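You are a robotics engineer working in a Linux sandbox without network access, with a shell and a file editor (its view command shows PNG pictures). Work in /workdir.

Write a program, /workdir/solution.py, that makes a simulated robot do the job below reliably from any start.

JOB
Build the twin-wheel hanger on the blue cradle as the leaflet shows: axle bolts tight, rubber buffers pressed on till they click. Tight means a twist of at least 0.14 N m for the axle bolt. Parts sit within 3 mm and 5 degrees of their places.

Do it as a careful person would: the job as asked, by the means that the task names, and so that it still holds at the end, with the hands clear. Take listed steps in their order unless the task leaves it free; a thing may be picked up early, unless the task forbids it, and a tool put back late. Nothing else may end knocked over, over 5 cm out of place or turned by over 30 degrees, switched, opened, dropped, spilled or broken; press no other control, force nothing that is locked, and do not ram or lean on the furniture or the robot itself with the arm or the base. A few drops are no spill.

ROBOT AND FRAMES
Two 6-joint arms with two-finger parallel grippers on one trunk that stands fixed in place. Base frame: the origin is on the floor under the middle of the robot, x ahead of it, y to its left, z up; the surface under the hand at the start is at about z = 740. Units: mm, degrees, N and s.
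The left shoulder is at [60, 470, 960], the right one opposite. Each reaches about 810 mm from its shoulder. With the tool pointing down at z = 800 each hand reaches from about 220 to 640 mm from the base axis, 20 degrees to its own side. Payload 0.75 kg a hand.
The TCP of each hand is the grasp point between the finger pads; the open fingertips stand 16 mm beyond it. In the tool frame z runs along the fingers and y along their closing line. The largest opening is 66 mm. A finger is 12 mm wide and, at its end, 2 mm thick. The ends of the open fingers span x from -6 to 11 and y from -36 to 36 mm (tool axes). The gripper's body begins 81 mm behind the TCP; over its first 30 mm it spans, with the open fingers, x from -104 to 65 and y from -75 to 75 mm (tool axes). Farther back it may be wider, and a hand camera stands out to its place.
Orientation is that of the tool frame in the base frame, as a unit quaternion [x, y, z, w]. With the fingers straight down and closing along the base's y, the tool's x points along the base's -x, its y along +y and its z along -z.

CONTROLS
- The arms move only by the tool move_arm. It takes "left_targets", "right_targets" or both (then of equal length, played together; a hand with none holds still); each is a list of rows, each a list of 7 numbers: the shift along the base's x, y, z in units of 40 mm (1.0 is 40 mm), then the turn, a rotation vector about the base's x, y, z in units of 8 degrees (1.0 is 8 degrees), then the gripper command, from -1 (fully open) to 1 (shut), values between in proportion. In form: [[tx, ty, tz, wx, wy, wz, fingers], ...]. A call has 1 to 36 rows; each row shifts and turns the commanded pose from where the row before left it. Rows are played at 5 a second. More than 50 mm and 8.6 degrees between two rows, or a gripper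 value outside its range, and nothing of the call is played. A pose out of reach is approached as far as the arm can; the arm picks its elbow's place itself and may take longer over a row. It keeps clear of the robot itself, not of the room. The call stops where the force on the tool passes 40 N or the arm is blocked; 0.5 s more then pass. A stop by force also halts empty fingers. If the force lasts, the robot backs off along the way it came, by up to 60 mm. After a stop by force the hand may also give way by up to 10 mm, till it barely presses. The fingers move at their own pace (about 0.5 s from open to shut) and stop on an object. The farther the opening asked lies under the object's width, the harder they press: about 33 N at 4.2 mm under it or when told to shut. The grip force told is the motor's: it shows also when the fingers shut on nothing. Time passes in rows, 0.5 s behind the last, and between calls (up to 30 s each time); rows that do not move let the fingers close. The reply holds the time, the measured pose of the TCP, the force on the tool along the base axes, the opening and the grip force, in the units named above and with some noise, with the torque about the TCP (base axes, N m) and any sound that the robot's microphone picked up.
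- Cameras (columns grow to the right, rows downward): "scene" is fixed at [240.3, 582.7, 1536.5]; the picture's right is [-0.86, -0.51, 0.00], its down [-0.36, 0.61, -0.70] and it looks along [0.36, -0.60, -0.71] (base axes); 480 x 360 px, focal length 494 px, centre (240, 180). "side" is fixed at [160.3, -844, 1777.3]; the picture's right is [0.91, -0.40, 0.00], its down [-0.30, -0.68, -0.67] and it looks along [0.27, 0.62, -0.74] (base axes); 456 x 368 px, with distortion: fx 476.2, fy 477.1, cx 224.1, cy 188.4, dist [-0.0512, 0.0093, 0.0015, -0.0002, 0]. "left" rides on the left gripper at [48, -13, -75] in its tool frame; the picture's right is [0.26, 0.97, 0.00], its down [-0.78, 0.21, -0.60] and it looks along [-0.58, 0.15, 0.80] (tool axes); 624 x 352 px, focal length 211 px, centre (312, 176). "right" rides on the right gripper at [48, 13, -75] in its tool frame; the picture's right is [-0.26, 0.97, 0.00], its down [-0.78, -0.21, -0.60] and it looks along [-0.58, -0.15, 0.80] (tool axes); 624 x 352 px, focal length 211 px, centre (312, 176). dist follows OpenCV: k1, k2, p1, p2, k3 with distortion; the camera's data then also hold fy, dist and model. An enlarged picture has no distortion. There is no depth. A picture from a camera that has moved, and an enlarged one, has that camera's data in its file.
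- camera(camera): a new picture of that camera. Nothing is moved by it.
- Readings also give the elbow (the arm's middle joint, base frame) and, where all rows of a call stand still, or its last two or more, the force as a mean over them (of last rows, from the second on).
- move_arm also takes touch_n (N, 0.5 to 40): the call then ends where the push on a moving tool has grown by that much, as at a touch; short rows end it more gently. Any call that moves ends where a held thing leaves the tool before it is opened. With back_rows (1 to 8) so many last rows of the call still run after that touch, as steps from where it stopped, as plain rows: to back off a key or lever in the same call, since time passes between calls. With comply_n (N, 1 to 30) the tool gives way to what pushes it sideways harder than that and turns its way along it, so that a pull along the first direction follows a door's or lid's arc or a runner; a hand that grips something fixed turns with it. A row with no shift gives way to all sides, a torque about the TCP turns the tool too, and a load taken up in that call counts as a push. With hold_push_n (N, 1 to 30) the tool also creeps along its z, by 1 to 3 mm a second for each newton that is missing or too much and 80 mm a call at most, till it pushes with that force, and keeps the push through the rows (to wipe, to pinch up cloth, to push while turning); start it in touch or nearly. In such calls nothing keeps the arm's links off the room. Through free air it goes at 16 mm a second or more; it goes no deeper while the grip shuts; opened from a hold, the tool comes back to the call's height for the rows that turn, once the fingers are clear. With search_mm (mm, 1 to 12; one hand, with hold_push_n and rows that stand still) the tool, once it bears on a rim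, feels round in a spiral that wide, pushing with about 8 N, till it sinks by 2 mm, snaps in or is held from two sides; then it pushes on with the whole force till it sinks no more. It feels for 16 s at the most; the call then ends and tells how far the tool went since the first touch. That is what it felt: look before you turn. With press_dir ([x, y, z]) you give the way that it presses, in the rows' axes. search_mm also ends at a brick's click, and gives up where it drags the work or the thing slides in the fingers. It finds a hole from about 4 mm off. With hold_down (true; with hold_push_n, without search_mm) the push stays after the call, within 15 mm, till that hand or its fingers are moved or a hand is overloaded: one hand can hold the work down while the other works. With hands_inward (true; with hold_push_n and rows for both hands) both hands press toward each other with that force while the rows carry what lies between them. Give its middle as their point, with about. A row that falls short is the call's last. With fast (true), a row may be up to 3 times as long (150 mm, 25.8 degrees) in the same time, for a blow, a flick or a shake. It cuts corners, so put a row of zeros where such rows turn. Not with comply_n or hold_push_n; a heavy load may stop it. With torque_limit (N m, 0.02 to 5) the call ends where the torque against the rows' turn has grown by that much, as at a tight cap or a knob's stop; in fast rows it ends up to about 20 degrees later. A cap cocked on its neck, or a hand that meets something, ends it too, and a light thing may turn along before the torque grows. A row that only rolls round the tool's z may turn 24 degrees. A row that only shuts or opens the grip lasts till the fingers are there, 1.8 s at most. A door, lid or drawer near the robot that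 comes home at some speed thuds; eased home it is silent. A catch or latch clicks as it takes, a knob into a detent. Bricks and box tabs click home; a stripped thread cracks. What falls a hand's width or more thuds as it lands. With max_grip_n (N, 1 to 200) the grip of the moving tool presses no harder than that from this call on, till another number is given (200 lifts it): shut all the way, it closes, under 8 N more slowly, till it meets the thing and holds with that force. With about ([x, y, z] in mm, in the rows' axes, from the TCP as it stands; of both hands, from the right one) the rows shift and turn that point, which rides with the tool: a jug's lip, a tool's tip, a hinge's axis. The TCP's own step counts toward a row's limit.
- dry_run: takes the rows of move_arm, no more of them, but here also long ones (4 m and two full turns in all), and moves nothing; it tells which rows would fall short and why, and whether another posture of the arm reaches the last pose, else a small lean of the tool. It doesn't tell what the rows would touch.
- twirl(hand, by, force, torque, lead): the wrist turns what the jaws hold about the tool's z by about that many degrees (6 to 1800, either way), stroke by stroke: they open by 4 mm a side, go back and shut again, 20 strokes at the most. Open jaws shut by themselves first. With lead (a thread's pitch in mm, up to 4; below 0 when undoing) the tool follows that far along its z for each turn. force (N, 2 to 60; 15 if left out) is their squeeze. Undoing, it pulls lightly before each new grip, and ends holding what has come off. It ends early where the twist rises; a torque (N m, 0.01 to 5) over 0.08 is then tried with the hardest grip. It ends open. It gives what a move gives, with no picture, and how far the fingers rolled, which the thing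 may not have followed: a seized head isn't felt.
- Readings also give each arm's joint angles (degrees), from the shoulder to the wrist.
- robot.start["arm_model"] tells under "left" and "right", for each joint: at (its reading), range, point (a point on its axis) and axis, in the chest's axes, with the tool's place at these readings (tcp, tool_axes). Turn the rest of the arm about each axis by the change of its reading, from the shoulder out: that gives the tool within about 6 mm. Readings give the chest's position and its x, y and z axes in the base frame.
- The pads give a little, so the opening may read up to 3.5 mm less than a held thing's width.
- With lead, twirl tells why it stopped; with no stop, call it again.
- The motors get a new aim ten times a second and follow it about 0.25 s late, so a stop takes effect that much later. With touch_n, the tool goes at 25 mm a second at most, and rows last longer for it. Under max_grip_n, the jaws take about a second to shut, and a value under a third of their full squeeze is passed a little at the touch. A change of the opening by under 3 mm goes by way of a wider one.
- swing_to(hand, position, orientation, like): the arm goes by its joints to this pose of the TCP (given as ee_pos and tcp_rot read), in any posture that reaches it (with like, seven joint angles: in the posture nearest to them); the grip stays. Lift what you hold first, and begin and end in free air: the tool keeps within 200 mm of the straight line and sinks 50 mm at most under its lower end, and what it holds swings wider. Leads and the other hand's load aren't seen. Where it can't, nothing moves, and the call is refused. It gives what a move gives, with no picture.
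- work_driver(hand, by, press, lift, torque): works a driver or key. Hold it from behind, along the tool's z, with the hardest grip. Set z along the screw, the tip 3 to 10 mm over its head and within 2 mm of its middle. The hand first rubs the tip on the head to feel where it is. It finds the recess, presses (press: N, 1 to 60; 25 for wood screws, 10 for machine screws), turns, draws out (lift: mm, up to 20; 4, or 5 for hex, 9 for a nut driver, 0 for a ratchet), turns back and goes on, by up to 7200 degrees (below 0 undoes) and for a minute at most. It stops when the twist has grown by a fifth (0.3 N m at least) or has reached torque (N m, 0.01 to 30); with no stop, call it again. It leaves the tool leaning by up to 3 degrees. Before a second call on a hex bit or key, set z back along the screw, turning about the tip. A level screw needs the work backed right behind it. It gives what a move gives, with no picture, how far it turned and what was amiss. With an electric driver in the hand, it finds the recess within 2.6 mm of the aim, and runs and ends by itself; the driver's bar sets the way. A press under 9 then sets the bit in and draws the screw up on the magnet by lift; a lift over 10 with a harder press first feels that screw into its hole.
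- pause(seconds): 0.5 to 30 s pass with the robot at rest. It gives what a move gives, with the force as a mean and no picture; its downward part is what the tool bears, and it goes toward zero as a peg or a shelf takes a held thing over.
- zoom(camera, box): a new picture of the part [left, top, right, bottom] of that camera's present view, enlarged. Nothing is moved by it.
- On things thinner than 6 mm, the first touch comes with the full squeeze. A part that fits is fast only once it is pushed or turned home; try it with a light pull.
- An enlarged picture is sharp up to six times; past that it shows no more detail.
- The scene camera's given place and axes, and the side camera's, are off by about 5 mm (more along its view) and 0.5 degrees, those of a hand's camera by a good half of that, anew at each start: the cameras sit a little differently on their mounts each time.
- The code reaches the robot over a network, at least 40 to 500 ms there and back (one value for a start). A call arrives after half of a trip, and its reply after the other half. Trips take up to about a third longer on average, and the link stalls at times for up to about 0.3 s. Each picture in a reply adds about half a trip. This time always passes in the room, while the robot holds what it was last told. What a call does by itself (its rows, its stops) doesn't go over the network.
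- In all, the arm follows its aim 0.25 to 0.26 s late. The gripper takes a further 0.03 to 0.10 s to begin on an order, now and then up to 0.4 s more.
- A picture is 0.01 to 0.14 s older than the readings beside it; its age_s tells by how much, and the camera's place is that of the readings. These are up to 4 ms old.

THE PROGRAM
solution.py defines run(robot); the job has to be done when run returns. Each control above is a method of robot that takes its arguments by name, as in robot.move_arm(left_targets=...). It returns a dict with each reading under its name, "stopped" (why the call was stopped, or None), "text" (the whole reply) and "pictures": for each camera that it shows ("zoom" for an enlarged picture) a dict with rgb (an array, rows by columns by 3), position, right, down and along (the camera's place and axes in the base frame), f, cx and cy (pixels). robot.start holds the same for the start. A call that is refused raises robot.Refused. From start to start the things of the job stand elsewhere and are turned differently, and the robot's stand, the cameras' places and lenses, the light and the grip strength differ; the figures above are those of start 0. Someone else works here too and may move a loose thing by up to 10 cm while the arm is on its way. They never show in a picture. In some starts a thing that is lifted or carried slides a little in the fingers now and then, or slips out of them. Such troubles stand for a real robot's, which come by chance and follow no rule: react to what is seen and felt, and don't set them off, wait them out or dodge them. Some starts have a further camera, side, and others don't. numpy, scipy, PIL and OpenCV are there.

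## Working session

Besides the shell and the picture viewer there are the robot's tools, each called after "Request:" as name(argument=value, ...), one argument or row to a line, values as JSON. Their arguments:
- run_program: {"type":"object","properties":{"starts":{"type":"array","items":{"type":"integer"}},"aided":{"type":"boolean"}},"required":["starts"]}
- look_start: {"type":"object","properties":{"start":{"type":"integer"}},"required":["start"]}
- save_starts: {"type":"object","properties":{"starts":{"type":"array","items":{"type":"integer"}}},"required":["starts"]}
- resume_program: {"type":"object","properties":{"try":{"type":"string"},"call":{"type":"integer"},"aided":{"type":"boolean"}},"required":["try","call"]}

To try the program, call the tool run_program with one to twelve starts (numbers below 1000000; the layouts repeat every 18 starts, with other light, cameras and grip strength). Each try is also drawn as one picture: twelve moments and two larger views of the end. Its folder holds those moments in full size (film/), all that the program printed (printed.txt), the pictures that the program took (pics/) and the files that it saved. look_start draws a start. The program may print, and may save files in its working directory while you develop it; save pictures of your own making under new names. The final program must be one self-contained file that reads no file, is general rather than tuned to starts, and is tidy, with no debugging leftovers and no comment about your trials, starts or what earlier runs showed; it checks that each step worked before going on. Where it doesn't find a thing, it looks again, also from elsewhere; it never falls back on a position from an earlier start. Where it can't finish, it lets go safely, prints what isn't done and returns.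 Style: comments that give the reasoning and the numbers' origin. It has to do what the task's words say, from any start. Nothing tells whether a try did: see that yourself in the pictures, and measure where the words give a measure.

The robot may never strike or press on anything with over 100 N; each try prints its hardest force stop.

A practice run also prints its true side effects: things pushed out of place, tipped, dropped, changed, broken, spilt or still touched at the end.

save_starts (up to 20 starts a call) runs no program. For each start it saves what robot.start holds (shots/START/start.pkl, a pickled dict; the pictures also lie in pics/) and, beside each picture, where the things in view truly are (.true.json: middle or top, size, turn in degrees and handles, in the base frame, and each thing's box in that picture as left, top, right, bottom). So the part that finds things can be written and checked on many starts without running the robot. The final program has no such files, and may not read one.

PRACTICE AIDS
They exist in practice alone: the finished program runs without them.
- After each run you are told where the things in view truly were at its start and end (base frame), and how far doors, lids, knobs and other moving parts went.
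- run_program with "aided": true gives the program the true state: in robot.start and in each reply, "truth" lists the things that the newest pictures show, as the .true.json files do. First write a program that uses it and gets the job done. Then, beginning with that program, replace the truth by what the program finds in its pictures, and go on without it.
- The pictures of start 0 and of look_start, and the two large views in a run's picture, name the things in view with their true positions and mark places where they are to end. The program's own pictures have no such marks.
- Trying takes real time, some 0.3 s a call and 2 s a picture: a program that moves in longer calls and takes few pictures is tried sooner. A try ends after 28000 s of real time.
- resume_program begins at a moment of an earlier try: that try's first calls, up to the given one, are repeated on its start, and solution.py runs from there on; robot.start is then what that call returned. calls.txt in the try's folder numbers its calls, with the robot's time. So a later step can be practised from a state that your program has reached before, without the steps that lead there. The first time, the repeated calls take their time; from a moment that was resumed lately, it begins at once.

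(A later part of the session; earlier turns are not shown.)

Request:
run_program(
  starts=[1,3,6,8,9,10,11,12,13,14,15,16],
  aided=true,
)

```text
start 1: the program ran to its end; ended at 75 s after 63 calls; force stops 0; side effects: none; picture: runs/012_start1/film.png
truly, at the start (base frame, mm): hanger frame middle [495.0, 217.0, 765.0], turned -2.0 degrees; nylon wheel middle [346.0, 19.0, 749.0], turned 120.0 degrees; brass bush middle [524.0, -217.0, 773.0], turned -90.0 degrees; axle washer middle [474.0, -217.0, 770.0], turned -90.0 degrees; nylon wheel middle [349.0, -135.0, 749.0], turned -159.0 degrees; brass bush middle [524.0, -269.0, 773.0], turned -90.0 degrees; axle washer middle [474.0, -269.0, 770.0], turned -90.0 degrees; axle bolt middle [450.0, -148.0, 747.0], turned 5.0 degrees; rubber buffer middle [424.0, -217.0, 769.0], turned -90.0 degrees; axle bolt middle [343.0, -289.0, 747.0], turned 40.0 degrees; rubber buffer middle [424.0, -269.0, 769.0], turned -90.0 degrees; axle board middle [499.0, -243.0, 756.0], turned -90.0 degrees; nylon guide middle [435.0, -395.0, 753.0], turned -84.0 degrees; coil spring middle [345.0, -430.0, 751.0], turned -95.0 degrees; nylon guide middle [425.0, -455.0, 753.0], turned -98.0 degrees; latch plate middle [545.0, -435.0, 749.0], turned -87.0 degrees
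truly, at the end (base frame, mm): hanger frame middle [495.0, 217.0, 765.0], turned -2.0 degrees; nylon wheel middle [346.0, 19.0, 749.0], turned 120.0 degrees; brass bush middle [524.0, -217.0, 773.0], turned -90.0 degrees; axle washer middle [474.0, -217.0, 770.0], turned -90.0 degrees; nylon wheel middle [349.0, -135.0, 749.0], turned -159.0 degrees; brass bush middle [524.0, -269.0, 773.0], turned -90.0 degrees; axle washer middle [474.0, -269.0, 770.0], turned -90.0 degrees; axle bolt middle [450.0, -148.0, 747.0], turned 5.0 degrees; rubber buffer middle [424.0, -217.0, 769.0], turned -90.0 degrees; axle bolt middle [343.0, -289.0, 747.0], turned 40.0 degrees; rubber buffer middle [424.0, -269.0, 769.0], turned -90.0 degrees; coil spring middle [345.0, -430.0, 751.0], turned -95.0 degrees; nylon guide middle [425.0, -455.0, 753.0], turned -98.0 degrees; frame rest middle [447.0, 266.0, 746.0], turned 167.0 degrees; nylon guide middle [435.0, -395.0, 753.0], turned -84.0 degrees; latch bar middle [345.0, -630.0, 746.0], turned -88.0 degrees
True
['bolt']
calls 63 sim 66 real 137

start 3: the program ran to its end; ended at 83 s after 75 calls; force stops 0; side effects: none; picture: runs/012_start3/film.png
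truly, at the start (base frame, mm): hanger frame middle [494.0, 213.0, 766.0], turned -18.0 degrees; nylon wheel middle [313.0, 0.0, 749.0], turned -154.0 degrees; brass bush middle [508.0, -252.0, 773.0], turned -93.0 degrees; axle washer middle [458.0, -249.0, 770.0], turned -93.0 degrees; nylon wheel middle [309.0, -369.0, 749.0], turned -146.0 degrees; brass bush middle [505.0, -304.0, 773.0], turned -93.0 degrees; axle washer middle [455.0, -301.0, 770.0], turned -93.0 degrees; axle bolt middle [494.0, -192.0, 747.0], turned -95.0 degrees; rubber buffer middle [408.0, -246.0, 769.0], turned -93.0 degrees; axle bolt middle [608.0, -166.0, 747.0], turned 102.0 degrees; rubber buffer middle [405.0, -298.0, 769.0], turned -93.0 degrees; coil spring middle [345.0, -480.0, 751.0], turned -95.0 degrees; frame rest middle [507.0, 231.0, 746.0], turned -174.0 degrees; nylon guide middle [435.0, -445.0, 753.0], turned -84.0 degrees; nylon guide middle [425.0, -505.0, 753.0], turned -98.0 degrees; axle board middle [481.0, -277.0, 756.0], turned -93.0 degrees
truly, at the end (base frame, mm): hanger frame middle [494.0, 213.0, 766.0], turned -18.0 degrees; nylon wheel middle [313.0, 0.0, 749.0], turned -154.0 degrees; brass bush middle [508.0, -252.0, 773.0], turned -93.0 degrees; axle washer middle [458.0, -249.0, 770.0], turned -93.0 degrees; nylon wheel middle [309.0, -369.0, 749.0], turned -146.0 degrees; brass bush middle [505.0, -304.0, 773.0], turned -93.0 degrees; axle washer middle [455.0, -301.0, 770.0], turned -93.0 degrees; axle bolt middle [494.0, -192.0, 747.0], turned -95.0 degrees; rubber buffer middle [408.0, -246.0, 769.0], turned -93.0 degrees; axle bolt middle [608.0, -166.0, 747.0], turned 102.0 degrees; rubber buffer middle [405.0, -298.0, 769.0], turned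 -93.0 degrees; coil spring middle [345.0, -480.0, 751.0], turned -95.0 degrees; nylon guide middle [425.0, -505.0, 753.0], turned -98.0 degrees; nylon guide middle [435.0, -445.0, 753.0], turned -84.0 degrees; anti-jump disc middle [360.0, 400.0, 749.0], turned -90.0 degrees; wax pot middle [460.0, 385.0, 763.0], turned -90.0 degrees
True
['wheel', 'bolt']
calls 75 sim 77 real 154

start 6: the program ran to its end; ended at 80 s after 75 calls; force stops 0; side effects: none; picture: runs/012_start6/film.png
truly, at the start (base frame, mm): hanger frame middle [525.0, 257.0, 766.0], turned 94.0 degrees; nylon wheel middle [381.0, -158.0, 749.0], turned 8.0 degrees; brass bush middle [566.0, -193.0, 773.0], turned -91.0 degrees; axle washer middle [516.0, -192.0, 770.0], turned -91.0 degrees; nylon wheel middle [373.0, -260.0, 749.0], turned 69.0 degrees; brass bush middle [565.0, -245.0, 773.0], turned -91.0 degrees; axle washer middle [515.0, -244.0, 770.0], turned -91.0 degrees; axle bolt middle [676.0, -91.0, 747.0], turned -32.0 degrees; rubber buffer middle [466.0, -192.0, 769.0], turned -91.0 degrees; axle bolt middle [660.0, -342.0, 747.0], turned -106.0 degrees; rubber buffer middle [465.0, -244.0, 769.0], turned -91.0 degrees; axle board middle [541.0, -218.0, 756.0], turned -91.0 degrees; coil spring middle [395.0, -430.0, 751.0], turned -95.0 degrees; nylon guide middle [485.0, -395.0, 753.0], turned -84.0 degrees; frame rest middle [496.0, 258.0, 746.0], turned -158.0 degrees; nylon guide middle [475.0, -455.0, 753.0], turned -98.0 degrees
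truly, at the end (base frame, mm): hanger frame middle [525.0, 257.0, 766.0], turned 94.0 degrees; nylon wheel middle [381.0, -158.0, 749.0], turned 8.0 degrees; brass bush middle [566.0, -193.0, 773.0], turned -91.0 degrees; axle washer middle [516.0, -192.0, 770.0], turned -91.0 degrees; nylon wheel middle [373.0, -260.0, 749.0], turned 69.0 degrees; brass bush middle [565.0, -245.0, 773.0], turned -91.0 degrees; axle washer middle [515.0, -244.0, 770.0], turned -91.0 degrees; axle bolt middle [676.0, -91.0, 747.0], turned -32.0 degrees; rubber buffer middle [466.0, -192.0, 769.0], turned -91.0 degrees; axle bolt middle [660.0, -342.0, 747.0], turned -106.0 degrees; rubber buffer middle [465.0, -244.0, 769.0], turned -91.0 degrees; coil spring middle [395.0, -430.0, 751.0], turned -95.0 degrees; nylon guide middle [475.0, -455.0, 753.0], turned -98.0 degrees; nylon guide middle [485.0, -395.0, 753.0], turned -84.0 degrees; frame rest middle [496.0, 258.0, 746.0], turned -158.0 degrees; latch bar middle [395.0, -630.0, 746.0], turned -88.0 degrees
True
['wheel', 'bolt']
calls 75 sim 75 real 166

start 8: the program ran to its end; ended at 68 s after 63 calls; force stops 0; side effects: none; picture: runs/012_start8/film.png
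truly, at the start (base frame, mm): hanger frame middle [519.0, 212.0, 766.0], turned 174.0 degrees; nylon wheel middle [343.0, -165.0, 749.0], turned -58.0 degrees; brass bush middle [540.0, -194.0, 773.0], turned -91.0 degrees; axle washer middle [490.0, -194.0, 770.0], turned -91.0 degrees; nylon wheel middle [318.0, -268.0, 749.0], turned -159.0 degrees; brass bush middle [539.0, -246.0, 773.0], turned -91.0 degrees; axle washer middle [489.0, -246.0, 770.0], turned -91.0 degrees; axle bolt middle [613.0, -331.0, 747.0], turned 166.0 degrees; rubber buffer middle [440.0, -193.0, 769.0], turned -91.0 degrees; axle bolt middle [602.0, 12.0, 747.0], turned -35.0 degrees; rubber buffer middle [439.0, -245.0, 769.0], turned -91.0 degrees; nylon guide middle [435.0, -395.0, 753.0], turned -84.0 degrees; coil spring middle [345.0, -430.0, 751.0], turned -95.0 degrees; axle board middle [514.0, -220.0, 756.0], turned -91.0 degrees; frame rest middle [544.0, 215.0, 746.0], turned -163.0 degrees; nylon guide middle [425.0, -455.0, 753.0], turned -98.0 degrees
truly, at the end (base frame, mm): hanger frame middle [519.0, 212.0, 766.0], turned 174.0 degrees; nylon wheel middle [343.0, -165.0, 749.0], turned -58.0 degrees; brass bush middle [540.0, -194.0, 773.0], turned -91.0 degrees; axle washer middle [490.0, -194.0, 770.0], turned -91.0 degrees; nylon wheel middle [318.0, -268.0, 749.0], turned -159.0 degrees; brass bush middle [539.0, -246.0, 773.0], turned -91.0 degrees; axle washer middle [489.0, -246.0, 770.0], turned -91.0 degrees; axle bolt middle [613.0, -331.0, 747.0], turned 166.0 degrees; rubber buffer middle [440.0, -193.0, 769.0], turned -91.0 degrees; axle bolt middle [602.0, 12.0, 747.0], turned -35.0 degrees; rubber buffer middle [439.0, -245.0, 769.0], turned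 -91.0 degrees; coil spring middle [345.0, -430.0, 751.0], turned -95.0 degrees; nylon guide middle [425.0, -455.0, 753.0], turned -98.0 degrees; nylon guide middle [435.0, -395.0, 753.0], turned -84.0 degrees; anti-jump disc middle [360.0, 450.0, 749.0], turned -90.0 degrees; wax pot middle [460.0, 435.0, 763.0], turned -90.0 degrees
True
['bolt']
calls 63 sim 64 real 140

start 9: the program ran to its end; ended at 71 s after 68 calls; force stops 0; side effects: none; picture: runs/012_start9/film.png
truly, at the start (base frame, mm): hanger frame middle [445.0, 238.0, 761.0], turned 67.0 degrees; nylon wheel middle [310.0, 9.0, 749.0], turned 135.0 degrees; brass bush middle [482.0, -203.0, 773.0], turned -73.0 degrees; axle washer middle [434.0, -218.0, 770.0], turned -73.0 degrees; nylon wheel middle [284.0, -297.0, 749.0], turned -13.0 degrees; brass bush middle [497.0, -253.0, 773.0], turned -73.0 degrees; axle washer middle [449.0, -268.0, 770.0], turned -73.0 degrees; axle bolt middle [341.0, -110.0, 747.0], turned -171.0 degrees; rubber buffer middle [386.0, -233.0, 769.0], turned -73.0 degrees; axle bolt middle [584.0, -36.0, 747.0], turned -165.0 degrees; rubber buffer middle [402.0, -282.0, 769.0], turned -73.0 degrees; nylon guide middle [385.0, -395.0, 753.0], turned -84.0 degrees; frame rest middle [364.0, 244.0, 746.0], turned 161.0 degrees; nylon guide middle [375.0, -455.0, 753.0], turned -98.0 degrees; coil spring middle [295.0, -430.0, 751.0], turned -95.0 degrees; axle board middle [466.0, -235.0, 756.0], turned -73.0 degrees
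truly, at the end (base frame, mm): hanger frame middle [445.0, 238.0, 761.0], turned 67.0 degrees; nylon wheel middle [310.0, 9.0, 749.0], turned 135.0 degrees; brass bush middle [482.0, -203.0, 773.0], turned -73.0 degrees; axle washer middle [434.0, -218.0, 770.0], turned -73.0 degrees; nylon wheel middle [284.0, -297.0, 749.0], turned -13.0 degrees; brass bush middle [497.0, -253.0, 773.0], turned -73.0 degrees; axle washer middle [449.0, -268.0, 770.0], turned -73.0 degrees; axle bolt middle [341.0, -110.0, 747.0], turned -171.0 degrees; rubber buffer middle [386.0, -233.0, 769.0], turned -73.0 degrees; axle bolt middle [584.0, -36.0, 747.0], turned -165.0 degrees; rubber buffer middle [402.0, -282.0, 769.0], turned -73.0 degrees; coil spring middle [295.0, -430.0, 751.0], turned -95.0 degrees; nylon guide middle [375.0, -455.0, 753.0], turned -98.0 degrees; frame rest middle [364.0, 244.0, 746.0], turned 161.0 degrees; nylon guide middle [385.0, -395.0, 753.0], turned -84.0 degrees; latch bar middle [295.0, -630.0, 746.0], turned -88.0 degrees
True
['wheel', 'bolt']
calls 68 sim 66 real 139

start 10: the program ran to its end; ended at 88 s after 69 calls; force stops 0; side effects: none; picture: runs/012_start10/film.png
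truly, at the start (base frame, mm): hanger frame middle [410.0, 296.0, 766.0], turned -172.0 degrees; nylon wheel middle [395.0, 73.0, 749.0], turned -31.0 degrees; brass bush middle [590.0, -149.0, 773.0], turned -90.0 degrees; axle washer middle [540.0, -149.0, 770.0], turned -90.0 degrees; nylon wheel middle [417.0, -296.0, 749.0], turned 114.0 degrees; brass bush middle [590.0, -201.0, 773.0], turned -90.0 degrees; axle washer middle [540.0, -201.0, 770.0], turned -90.0 degrees; axle bolt middle [723.0, -187.0, 747.0], turned -15.0 degrees; rubber buffer middle [490.0, -149.0, 769.0], turned -90.0 degrees; axle bolt middle [597.0, -82.0, 747.0], turned -83.0 degrees; rubber buffer middle [490.0, -201.0, 769.0], turned -90.0 degrees; nylon guide middle [485.0, -345.0, 753.0], turned -84.0 degrees; coil spring middle [395.0, -380.0, 751.0], turned -95.0 degrees; nylon guide middle [475.0, -405.0, 753.0], turned -98.0 degrees; axle board middle [565.0, -175.0, 756.0], turned -90.0 degrees; latch plate middle [595.0, -385.0, 749.0], turned -87.0 degrees
truly, at the end (base frame, mm): hanger frame middle [410.0, 296.0, 766.0], turned -172.0 degrees; nylon wheel middle [395.0, 73.0, 749.0], turned -31.0 degrees; brass bush middle [590.0, -149.0, 773.0], turned -90.0 degrees; axle washer middle [540.0, -149.0, 770.0], turned -90.0 degrees; nylon wheel middle [417.0, -296.0, 749.0], turned 114.0 degrees; brass bush middle [590.0, -201.0, 773.0], turned -90.0 degrees; axle washer middle [540.0, -201.0, 770.0], turned -90.0 degrees; axle bolt middle [723.0, -187.0, 747.0], turned -15.0 degrees; rubber buffer middle [490.0, -149.0, 769.0], turned -90.0 degrees; axle bolt middle [597.0, -82.0, 747.0], turned -83.0 degrees; rubber buffer middle [490.0, -201.0, 769.0], turned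 -90.0 degrees; frame rest middle [409.0, 304.0, 746.0], turned -172.0 degrees; coil spring middle [395.0, -380.0, 751.0], turned -95.0 degrees; latch bar middle [395.0, -580.0, 746.0], turned -88.0 degrees; nylon guide middle [475.0, -405.0, 753.0], turned -98.0 degrees; nylon guide middle [485.0, -345.0, 753.0], turned -84.0 degrees
True
['wheel', 'bolt']
calls 69 sim 81 real 167

start 11: the program ran to its end; ended at 68 s after 71 calls; force stops 0; side effects: none; picture: runs/012_start11/film.png
truly, at the start (base frame, mm): hanger frame middle [435.0, 234.0, 766.0], turned 162.0 degrees; nylon wheel middle [338.0, -176.0, 749.0], turned 0.0 degrees; brass bush middle [540.0, -249.0, 773.0], turned -90.0 degrees; axle washer middle [490.0, -249.0, 770.0], turned -90.0 degrees; nylon wheel middle [325.0, -367.0, 749.0], turned 118.0 degrees; brass bush middle [540.0, -301.0, 773.0], turned -90.0 degrees; axle washer middle [490.0, -301.0, 770.0], turned -90.0 degrees; axle bolt middle [349.0, -250.0, 747.0], turned -152.0 degrees; rubber buffer middle [440.0, -249.0, 769.0], turned -90.0 degrees; axle bolt middle [419.0, -195.0, 747.0], turned 115.0 degrees; rubber buffer middle [440.0, -301.0, 769.0], turned -90.0 degrees; nylon guide middle [435.0, -445.0, 753.0], turned -84.0 degrees; nylon guide middle [425.0, -505.0, 753.0], turned -98.0 degrees; axle board middle [515.0, -275.0, 756.0], turned -90.0 degrees; coil spring middle [345.0, -480.0, 751.0], turned -95.0 degrees; latch plate middle [545.0, -485.0, 749.0], turned -87.0 degrees
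truly, at the end (base frame, mm): hanger frame middle [435.0, 234.0, 766.0], turned 162.0 degrees; nylon wheel middle [338.0, -176.0, 749.0], turned 0.0 degrees; brass bush middle [540.0, -249.0, 773.0], turned -90.0 degrees; axle washer middle [490.0, -249.0, 770.0], turned -90.0 degrees; nylon wheel middle [325.0, -367.0, 749.0], turned 118.0 degrees; brass bush middle [540.0, -301.0, 773.0], turned -90.0 degrees; axle washer middle [490.0, -301.0, 770.0], turned -90.0 degrees; axle bolt middle [349.0, -250.0, 747.0], turned -152.0 degrees; rubber buffer middle [440.0, -249.0, 769.0], turned -90.0 degrees; axle bolt middle [419.0, -195.0, 747.0], turned 115.0 degrees; rubber buffer middle [440.0, -301.0, 769.0], turned -90.0 degrees; coil spring middle [345.0, -480.0, 751.0], turned -95.0 degrees; nylon guide middle [425.0, -505.0, 753.0], turned -98.0 degrees; nylon guide middle [435.0, -445.0, 753.0], turned -84.0 degrees; frame rest middle [437.0, 241.0, 746.0], turned 162.0 degrees; anti-jump disc middle [360.0, 400.0, 749.0], turned -90.0 degrees
True
['wheel', 'bolt']
calls 71 sim 62 real 144

start 12: the program ran to its end; ended at 63 s after 74 calls; force stops 0; side effects: none; picture: runs/012_start12/film.png
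truly, at the start (base frame, mm): hanger frame middle [473.0, 327.0, 766.0], turned -62.0 degrees; nylon wheel middle [358.0, 111.0, 749.0], turned 163.0 degrees; brass bush middle [540.0, -99.0, 773.0], turned -90.0 degrees; axle washer middle [490.0, -99.0, 770.0], turned -90.0 degrees; nylon wheel middle [344.0, -77.0, 749.0], turned 7.0 degrees; brass bush middle [540.0, -151.0, 773.0], turned -90.0 degrees; axle washer middle [490.0, -151.0, 770.0], turned -90.0 degrees; axle bolt middle [566.0, -208.0, 747.0], turned 25.0 degrees; rubber buffer middle [440.0, -99.0, 769.0], turned -90.0 degrees; axle bolt middle [593.0, -11.0, 747.0], turned 168.0 degrees; rubber buffer middle [440.0, -151.0, 769.0], turned -90.0 degrees; coil spring middle [345.0, -330.0, 751.0], turned -95.0 degrees; nylon guide middle [435.0, -295.0, 753.0], turned -84.0 degrees; nylon guide middle [425.0, -355.0, 753.0], turned -98.0 degrees; axle board middle [515.0, -125.0, 756.0], turned -90.0 degrees; latch plate middle [545.0, -335.0, 749.0], turned -87.0 degrees
truly, at the end (base frame, mm): hanger frame middle [473.0, 327.0, 766.0], turned -62.0 degrees; nylon wheel middle [358.0, 111.0, 749.0], turned 163.0 degrees; brass bush middle [540.0, -99.0, 773.0], turned -90.0 degrees; axle washer middle [490.0, -99.0, 770.0], turned -90.0 degrees; nylon wheel middle [344.0, -77.0, 749.0], turned 7.0 degrees; brass bush middle [540.0, -151.0, 773.0], turned -90.0 degrees; axle washer middle [490.0, -151.0, 770.0], turned -90.0 degrees; axle bolt middle [566.0, -208.0, 747.0], turned 25.0 degrees; rubber buffer middle [440.0, -99.0, 769.0], turned -90.0 degrees; axle bolt middle [593.0, -11.0, 747.0], turned 168.0 degrees; rubber buffer middle [440.0, -151.0, 769.0], turned -90.0 degrees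; latch bar middle [345.0, -530.0, 746.0], turned -88.0 degrees; coil spring middle [345.0, -330.0, 751.0], turned -95.0 degrees; nylon guide middle [425.0, -355.0, 753.0], turned -98.0 degrees; frame rest middle [506.0, 365.0, 746.0], turned 175.0 degrees; nylon guide middle [435.0, -295.0, 753.0], turned -84.0 degrees
True
['wheel', 'bush', 'bolt']
calls 74 sim 60 real 157

start 13: the program ran to its end; ended at 65 s after 64 calls; force stops 0; side effects: none; picture: runs/012_start13/film.png
truly, at the start (base frame, mm): hanger frame middle [467.0, 227.0, 766.0], turned 30.0 degrees; nylon wheel middle [340.0, -93.0, 749.0], turned 50.0 degrees; brass bush middle [515.0, -208.0, 773.0], turned -74.0 degrees; axle washer middle [467.0, -222.0, 770.0], turned -74.0 degrees; nylon wheel middle [318.0, -272.0, 749.0], turned -131.0 degrees; brass bush middle [530.0, -258.0, 773.0], turned -74.0 degrees; axle washer middle [482.0, -272.0, 770.0], turned -74.0 degrees; axle bolt middle [555.0, -147.0, 747.0], turned -153.0 degrees; rubber buffer middle [419.0, -236.0, 769.0], turned -74.0 degrees; axle bolt middle [595.0, 49.0, 747.0], turned 158.0 degrees; rubber buffer middle [434.0, -285.0, 769.0], turned -74.0 degrees; frame rest middle [429.0, 223.0, 746.0], turned -178.0 degrees; nylon guide middle [435.0, -395.0, 753.0], turned -84.0 degrees; nylon guide middle [425.0, -455.0, 753.0], turned -98.0 degrees; coil spring middle [345.0, -430.0, 751.0], turned -95.0 degrees; latch plate middle [545.0, -435.0, 749.0], turned -87.0 degrees
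truly, at the end (base frame, mm): hanger frame middle [467.0, 227.0, 766.0], turned 30.0 degrees; nylon wheel middle [340.0, -93.0, 749.0], turned 50.0 degrees; brass bush middle [515.0, -208.0, 773.0], turned -74.0 degrees; axle washer middle [467.0, -222.0, 770.0], turned -74.0 degrees; nylon wheel middle [318.0, -272.0, 749.0], turned -131.0 degrees; brass bush middle [530.0, -258.0, 773.0], turned -74.0 degrees; axle washer middle [482.0, -272.0, 770.0], turned -74.0 degrees; axle bolt middle [555.0, -147.0, 747.0], turned -153.0 degrees; rubber buffer middle [419.0, -236.0, 769.0], turned -74.0 degrees; axle bolt middle [595.0, 49.0, 747.0], turned 158.0 degrees; rubber buffer middle [434.0, -285.0, 769.0], turned -74.0 degrees; coil spring middle [345.0, -430.0, 751.0], turned -95.0 degrees; nylon guide middle [425.0, -455.0, 753.0], turned -98.0 degrees; nylon guide middle [435.0, -395.0, 753.0], turned -84.0 degrees; frame rest middle [429.0, 223.0, 746.0], turned -178.0 degrees; latch bar middle [345.0, -630.0, 746.0], turned -88.0 degrees
True
['wheel', 'bolt']
calls 64 sim 57 real 139

start 14: the program ran to its end; ended at 65 s after 93 calls; force stops 0; side effects: none; picture: runs/012_start14/film.png
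truly, at the start (base frame, mm): hanger frame middle [448.0, 411.0, 766.0], turned 141.0 degrees; nylon wheel middle [330.0, 93.0, 749.0], turned -90.0 degrees; brass bush middle [548.0, -40.0, 773.0], turned -89.0 degrees; axle washer middle [498.0, -40.0, 770.0], turned -89.0 degrees; nylon wheel middle [431.0, -172.0, 749.0], turned 98.0 degrees; brass bush middle [549.0, -92.0, 773.0], turned -89.0 degrees; axle washer middle [499.0, -92.0, 770.0], turned -89.0 degrees; axle bolt middle [649.0, -159.0, 747.0], turned 91.0 degrees; rubber buffer middle [448.0, -41.0, 769.0], turned -89.0 degrees; axle bolt middle [294.0, -150.0, 747.0], turned 127.0 degrees; rubber buffer middle [449.0, -93.0, 769.0], turned -89.0 degrees; frame rest middle [412.0, 392.0, 746.0], turned 179.0 degrees; coil spring middle [345.0, -280.0, 751.0], turned -95.0 degrees; nylon guide middle [435.0, -245.0, 753.0], turned -84.0 degrees; nylon guide middle [425.0, -305.0, 753.0], turned -98.0 degrees; axle board middle [523.0, -66.0, 756.0], turned -89.0 degrees
truly, at the end (base frame, mm): hanger frame middle [448.0, 411.0, 766.0], turned 141.0 degrees; nylon wheel middle [330.0, 93.0, 749.0], turned -90.0 degrees; brass bush middle [548.0, -40.0, 773.0], turned -89.0 degrees; axle washer middle [498.0, -40.0, 770.0], turned -89.0 degrees; nylon wheel middle [431.0, -172.0, 749.0], turned 98.0 degrees; brass bush middle [549.0, -92.0, 773.0], turned -89.0 degrees; axle washer middle [499.0, -92.0, 770.0], turned -89.0 degrees; axle bolt middle [649.0, -159.0, 747.0], turned 91.0 degrees; rubber buffer middle [448.0, -41.0, 769.0], turned -89.0 degrees; axle bolt middle [294.0, -150.0, 747.0], turned 127.0 degrees; rubber buffer middle [449.0, -93.0, 769.0], turned -89.0 degrees; latch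 bar middle [345.0, -480.0, 746.0], turned -88.0 degrees; frame rest middle [412.0, 392.0, 746.0], turned 179.0 degrees; coil spring middle [345.0, -280.0, 751.0], turned -95.0 degrees; nylon guide middle [425.0, -305.0, 753.0], turned -98.0 degrees; knob board middle [370.0, -665.0, 749.0], turned -90.0 degrees
True
['wheel', 'bush', 'washer', 'bolt', 'buffer']
calls 93 sim 60 real 165

start 15: the program ran to its end; ended at 65 s after 69 calls; force stops 0; side effects: none; picture: runs/012_start15/film.png
truly, at the start (base frame, mm): hanger frame middle [407.0, 387.0, 766.0], turned 166.0 degrees; nylon wheel middle [360.0, 197.0, 749.0], turned -56.0 degrees; brass bush middle [559.0, -100.0, 773.0], turned -90.0 degrees; axle washer middle [509.0, -100.0, 770.0], turned -90.0 degrees; nylon wheel middle [377.0, -208.0, 749.0], turned 105.0 degrees; brass bush middle [560.0, -152.0, 773.0], turned -90.0 degrees; axle washer middle [510.0, -152.0, 770.0], turned -90.0 degrees; axle bolt middle [418.0, -34.0, 747.0], turned -78.0 degrees; rubber buffer middle [459.0, -100.0, 769.0], turned -90.0 degrees; axle bolt middle [347.0, 13.0, 747.0], turned 173.0 degrees; rubber buffer middle [460.0, -152.0, 769.0], turned -90.0 degrees; coil spring middle [345.0, -330.0, 751.0], turned -95.0 degrees; nylon guide middle [435.0, -295.0, 753.0], turned -84.0 degrees; axle board middle [535.0, -126.0, 756.0], turned -90.0 degrees; frame rest middle [367.0, 376.0, 746.0], turned -173.0 degrees; nylon guide middle [425.0, -355.0, 753.0], turned -98.0 degrees
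truly, at the end (base frame, mm): hanger frame middle [407.0, 387.0, 766.0], turned 166.0 degrees; nylon wheel middle [360.0, 197.0, 749.0], turned -56.0 degrees; brass bush middle [559.0, -100.0, 773.0], turned -90.0 degrees; axle washer middle [509.0, -100.0, 770.0], turned -90.0 degrees; nylon wheel middle [377.0, -208.0, 749.0], turned 105.0 degrees; brass bush middle [560.0, -152.0, 773.0], turned -90.0 degrees; axle washer middle [510.0, -152.0, 770.0], turned -90.0 degrees; axle bolt middle [418.0, -34.0, 747.0], turned -78.0 degrees; rubber buffer middle [459.0, -100.0, 769.0], turned -90.0 degrees; axle bolt middle [347.0, 13.0, 747.0], turned 173.0 degrees; rubber buffer middle [460.0, -152.0, 769.0], turned -90.0 degrees; latch bar middle [345.0, -530.0, 746.0], turned -88.0 degrees; frame rest middle [367.0, 376.0, 746.0], turned -173.0 degrees; coil spring middle [345.0, -330.0, 751.0], turned -95.0 degrees; nylon guide middle [425.0, -355.0, 753.0], turned -98.0 degrees; nylon guide middle [435.0, -295.0, 753.0], turned -84.0 degrees
True
['bolt']
calls 69 sim 58 real 153

start 16: the program ran to its end; ended at 59 s after 64 calls; force stops 0; side effects: none; picture: runs/012_start16/film.png
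truly, at the start (base frame, mm): hanger frame middle [427.0, 180.0, 764.0], turned -14.0 degrees; nylon wheel middle [609.0, -149.0, 749.0], turned 127.0 degrees; brass bush middle [532.0, -258.0, 773.0], turned -88.0 degrees; axle washer middle [482.0, -260.0, 770.0], turned -88.0 degrees; nylon wheel middle [354.0, -74.0, 749.0], turned -120.0 degrees; brass bush middle [534.0, -310.0, 773.0], turned -88.0 degrees; axle washer middle [484.0, -312.0, 770.0], turned -88.0 degrees; axle bolt middle [365.0, -407.0, 747.0], turned 70.0 degrees; rubber buffer middle [432.0, -262.0, 769.0], turned -88.0 degrees; axle bolt middle [488.0, -181.0, 747.0], turned -79.0 degrees; rubber buffer middle [434.0, -314.0, 769.0], turned -88.0 degrees; frame rest middle [396.0, 165.0, 746.0], turned -164.0 degrees; nylon guide middle [435.0, -445.0, 753.0], turned -84.0 degrees; axle board middle [508.0, -285.0, 756.0], turned -88.0 degrees; coil spring middle [345.0, -480.0, 751.0], turned -95.0 degrees; nylon guide middle [425.0, -505.0, 753.0], turned -98.0 degrees
truly, at the end (base frame, mm): hanger frame middle [427.0, 180.0, 764.0], turned -14.0 degrees; nylon wheel middle [609.0, -149.0, 749.0], turned 127.0 degrees; brass bush middle [532.0, -258.0, 773.0], turned -88.0 degrees; axle washer middle [482.0, -260.0, 770.0], turned -88.0 degrees; nylon wheel middle [354.0, -74.0, 749.0], turned -120.0 degrees; brass bush middle [534.0, -310.0, 773.0], turned -88.0 degrees; axle washer middle [484.0, -312.0, 770.0], turned -88.0 degrees; axle bolt middle [365.0, -407.0, 747.0], turned 70.0 degrees; rubber buffer middle [432.0, -262.0, 769.0], turned -88.0 degrees; axle bolt middle [488.0, -181.0, 747.0], turned -79.0 degrees; rubber buffer middle [434.0, -314.0, 769.0], turned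 -88.0 degrees; coil spring middle [345.0, -480.0, 751.0], turned -95.0 degrees; nylon guide middle [425.0, -505.0, 753.0], turned -98.0 degrees; nylon guide middle [435.0, -445.0, 753.0], turned -84.0 degrees; anti-jump disc middle [360.0, 400.0, 749.0], turned -90.0 degrees; frame rest middle [396.0, 165.0, 746.0], turned -164.0 degrees
True
['bolt']
calls 64 sim 56 real 145
```

```bash
cd /workdir; wc -l src/*.py dev/*.py; cat src/a_math.py src/b_shapes.py
```

```text
    84 src/a_math.py
   148 src/b_shapes.py
   247 src/c_vision.py
   104 src/d_things.py
   264 src/e_arm.py
    89 src/f_find.py
   119 src/g_plan.py
   182 src/h_bench.py
    15 dev/an1.py
    10 dev/an10.py
     9 dev/an11.py
    11 dev/an12.py
     8 dev/an13.py
    29 dev/an2.py
    21 dev/an3.py
    10 dev/an4.py
     8 dev/an5.py
    11 dev/an6.py
    17 dev/an7.py
     7 dev/an8.py
    22 dev/an9.py
     4 dev/build.py
    38 dev/calib.py
    53 dev/dbg.py
    29 dev/e1.py
    37 dev/err1.py
    29 dev/err2.py
    53 dev/fing.py
    30 dev/g.py
    54 dev/geo.py
    10 dev/geo2.py
    37 dev/geo3.py
     9 dev/jit.py
    49 dev/kin.py
    24 dev/lay.py
    20 dev/lib.py
    14 dev/mont.py
    40 dev/off.py
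     5 dev/sv.py
    10 dev/t1.py
    58 dev/t2.py
    13 dev/t3.py
    13 dev/t4.py
    38 dev/t5.py
    17 dev/t6.py
    27 dev/t7.py
     8 dev/t8.py
     9 dev/x.py
  2143 total
from copy import copy
from functools import lru_cache
from itertools import product

import cv2
import numpy as np
from scipy.spatial import ConvexHull
from scipy.spatial.transform import Rotation


# ----------------------------------------------------------------------------------------------
# Poses (4 x 4 matrices, mm and degrees)
# ----------------------------------------------------------------------------------------------

UP = np.array([0.0, 0.0, 1.0])
RAD = np.pi / 180
norm = np.linalg.norm


def unit(v):
    v = np.asarray(v, float)
    return v / np.maximum(norm(v, axis=-1, keepdims=True), 1e-12)


def rot(v):
    return Rotation.from_rotvec(np.array(v, float), degrees=True).as_matrix()


def rotvec(R):
    return Rotation.from_matrix(np.array(R)).as_rotvec(degrees=True)


def rx(a):
    c, s = np.cos(a * RAD), np.sin(a * RAD)
    return np.array([[1, 0, 0], [0, c, -s], [0, s, c]])


def ry(a):
    c, s = np.cos(a * RAD), np.sin(a * RAD)
    return np.array([[c, 0, s], [0, 1, 0], [-s, 0, c]])


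def rz(a):
    c, s = np.cos(a * RAD), np.sin(a * RAD)
    return np.array([[c, -s, 0], [s, c, 0], [0, 0, 1]])


def pose(p=(0, 0, 0), R=None):
    T = np.eye(4)
    T[:3, 3] = p
    if R is not None:
        T[:3, :3] = R
    return T


def inv(T):
    return pose(-T[:3, :3].T @ T[:3, 3], T[:3, :3].T)


def app(T, X):
    return np.asarray(X, float) @ T[:3, :3].T + T[:3, 3]


def about(point, R):
    """The motion that turns everything by R about a point."""
    point = np.asarray(point, float)
    return pose(point - R @ point, R)


def wrap(a, period=360.0):
    return (a + period / 2) % period - period / 2


def heading(v):
    return np.degrees(np.arctan2(v[1], v[0]))


def angle(a, b):
    return np.degrees(np.arccos(np.clip(unit(a) @ unit(b), -1, 1)))


def turn_onto(a, b):
    """The shortest rotation that takes direction a to direction b."""
    return rot(unit(np.cross(a, b)) * angle(a, b))


# ----------------------------------------------------------------------------------------------
# Shapes: each gives its outline as seen from an eye, where rays hit it and how far points are from it
# ----------------------------------------------------------------------------------------------

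# Typical colours. Only the direction of the contrast between two of them is used.
COLOURS = dict(bench=(150, 152, 150), blue=(95, 135, 175), wood=(225, 190, 140), dark=(55, 55, 58),
               brass=(150, 108, 20), red=(175, 45, 40), white=(245, 238, 220), zinc=(205, 205, 208),
               steel=(150, 150, 150), black=(18, 18, 17), hole=(30, 27, 22))
MATERIAL = {name: i for i, name in enumerate(COLOURS)}


def along(a, b, step):
    """Points spread along a straight edge, clear of its corners, with their direction."""
    n = max(1, int(norm(b - a) / step))
    s = (np.arange(n)[:, None] + 0.5) / n
    return a + s * (b - a), np.tile(unit(b - a), (n, 1))


def circle(centre, radius, step):
    a = np.linspace(0, 2 * np.pi, max(12, int(2 * np.pi * radius / step)), endpoint=False)
    out = np.c_[np.cos(a), np.sin(a), 0 * a]
    return centre + radius * out, np.cross(UP, out), out


class Hull:
    """The convex solid round some corners. With creases, edges between two seen faces count too."""

    def __init__(self, corners, material, creases=False):
        self.corners, self.material, self.creases = np.array(corners, float), MATERIAL[material], creases
        hull = ConvexHull(self.corners)
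        planes, face = np.unique(hull.equations.round(5) + 0.0, axis=0, return_inverse=True)
        self.normals, self.offsets, face = planes[:, :3], -planes[:, 3], face.ravel()
        self.edges = []
        for i, triangle in enumerate(hull.simplices):
            for k, j in enumerate(hull.neighbors[i]):
                if face[i] < face[j]:
                    a, b = self.corners[np.delete(triangle, k)]
                    forward = np.cross(b - a, self.corners[triangle[k]] - a) @ self.normals[face[i]] > 0
                    self.edges.append((*((a, b) if forward else (b, a)), face[i], face[j]))

    def outline(self, eye, step):
        """Edges run anticlockwise round the faces that are turned to the eye."""
        front = self.normals @ eye > self.offsets
        return [along(*((a, b) if front[f] else (b, a)), step) for a, b, f, g in self.edges
                if front[f] != front[g] or (self.creases and front[f])]

    def hit(self, eye, rays):
        slope = rays @ self.normals.T
        t = (self.offsets - self.normals @ eye) / np.where(abs(slope) < 1e-9, 1e-9, slope)
        enter = np.where(slope < 0, t, -np.inf).max(1)
        leave = np.where(slope >= 0, t, np.inf).min(1)
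        return np.where((enter < leave) & (enter > 0), enter, np.inf)

    def gap(self, X):
        return (X @ self.normals.T - self.offsets).max(1)


def box(x0, x1, y0, y1, z0, z1, material, creases=False):
    return Hull(list(product((x0, x1), (y0, y1), (z0, z1))), material, creases)


class Cylinder:
    """An upright cylinder; ends tells which of its two rims are sharp enough to be measured."""

    def __init__(self, x, y, radius, z0, z1, material, ends=(True, True), creases=False):
        self.centre, self.radius, self.z0, self.z1 = np.array([x, y, 0.0]), radius, z0, z1
        self.material, self.ends, self.creases = MATERIAL[material], ends, creases

    def outline(self, eye, step):
        edges = []
        for z, sign, sharp in ((self.z0, -1, self.ends[0]), (self.z1, 1, self.ends[1])):
            X, T, out = circle(self.centre + z * UP, self.radius, step)
            wall, face = ((eye - X) * out).sum(1) > 0, sign * (eye[2] - z) > 0
            keep = ((wall != face) | (self.creases and face)) & sharp
            edges.append((X[keep], T[keep] * (sign if face else -sign)))
        d = (eye - self.centre)[:2]
        if norm(d) > 1.3 * self.radius:
            for sign in (1, -1):
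                p = self.centre + rz(heading(d) + sign * np.degrees(np.arccos(self.radius / norm(d))))[:, 0] * self.radius
                edges.append(along(*[p + self.z0 * UP, p + self.z1 * UP][::sign], step))
        return edges

    def hit(self, eye, rays):
        o = (eye - self.centre)[:2]
        a, b = np.maximum((rays[:, :2] ** 2).sum(1), 1e-12), rays[:, :2] @ o
        disc = b * b - a * (o @ o - self.radius ** 2)
        root = np.sqrt(np.maximum(disc, 0))
        tz = (np.array([self.z0, self.z1]) - eye[2]) / np.where(abs(rays[:, 2:]) < 1e-9, 1e-9, rays[:, 2:])
        enter, leave = np.maximum((-b - root) / a, tz.min(1)), np.minimum((-b + root) / a, tz.max(1))
        return np.where((disc > 0) & (enter < leave) & (enter > 0), enter, np.inf)

    def gap(self, X):
        return np.maximum(norm(X[:, :2] - self.centre[:2], axis=1) - self.radius, np.maximum(self.z0 - X[:, 2], X[:, 2] - self.z1))


class Spot:
    """A round mark on a top face, such as the mouth of a hole."""

    def __init__(self, x, y, radius, z, material):
        self.centre, self.radius, self.material = np.array([x, y, z + 0.02]), radius, MATERIAL[material]

    def outline(self, eye, step):
        return [circle(self.centre, self.radius, step)[:2]] if eye[2] > self.centre[2] else []

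    def hit(self, eye, rays):
        t = (self.centre[2] - eye[2]) / np.minimum(rays[:, 2], -1e-9)
        inside = norm(eye[:2] + t[:, None] * rays[:, :2] - self.centre[:2], axis=1) < self.radius
        return np.where(inside & (t > 0), t, np.inf)

    def gap(self, X):
        return norm(X - self.centre, axis=1)


class Body:
    """A rigid thing: shapes to be measured, further ones that only hide things, and a pose."""

    def __init__(self, name, shapes, hiding=(), T=None):
        self.name, self.shapes, self.hiding, self.T = name, list(shapes), list(hiding), T
        self.held = False

    @property
    def p(self):
        return self.T[:3, 3]

    def outline(self, eye, step):
        local = app(inv(self.T), eye)
        found = [(X, D, np.full(len(X), i)) for i, s in enumerate(self.shapes) for X, D in s.outline(local, step)]
        X, D, index = (np.concatenate(part) for part in zip(*found, (np.zeros((0, 3)), np.zeros((0, 3)), np.zeros(0, int))))
        return app(self.T, X), D @ self.T[:3, :3].T, index

    def gap(self, X):
        """How far the nearest of these points is outside the body (a lower bound; below 0 inside)."""
        local = app(inv(self.T), X)
        return min(shape.gap(local).min() for shape in self.shapes + self.hiding)


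def cast(bodies, eye, rays):
    """Distance and material of what each unit ray meets first (the bench if nothing else)."""
    depth, material = np.full(len(rays), np.inf), np.full(len(rays), MATERIAL['bench'])
    for body in bodies:
        local, local_rays = app(inv(body.T), eye), rays @ body.T[:3, :3]
        for shape in body.shapes + body.hiding:
            t = shape.hit(local, local_rays)
            material[t < depth] = shape.material
            depth = np.minimum(depth, t)
    return depth, material
```

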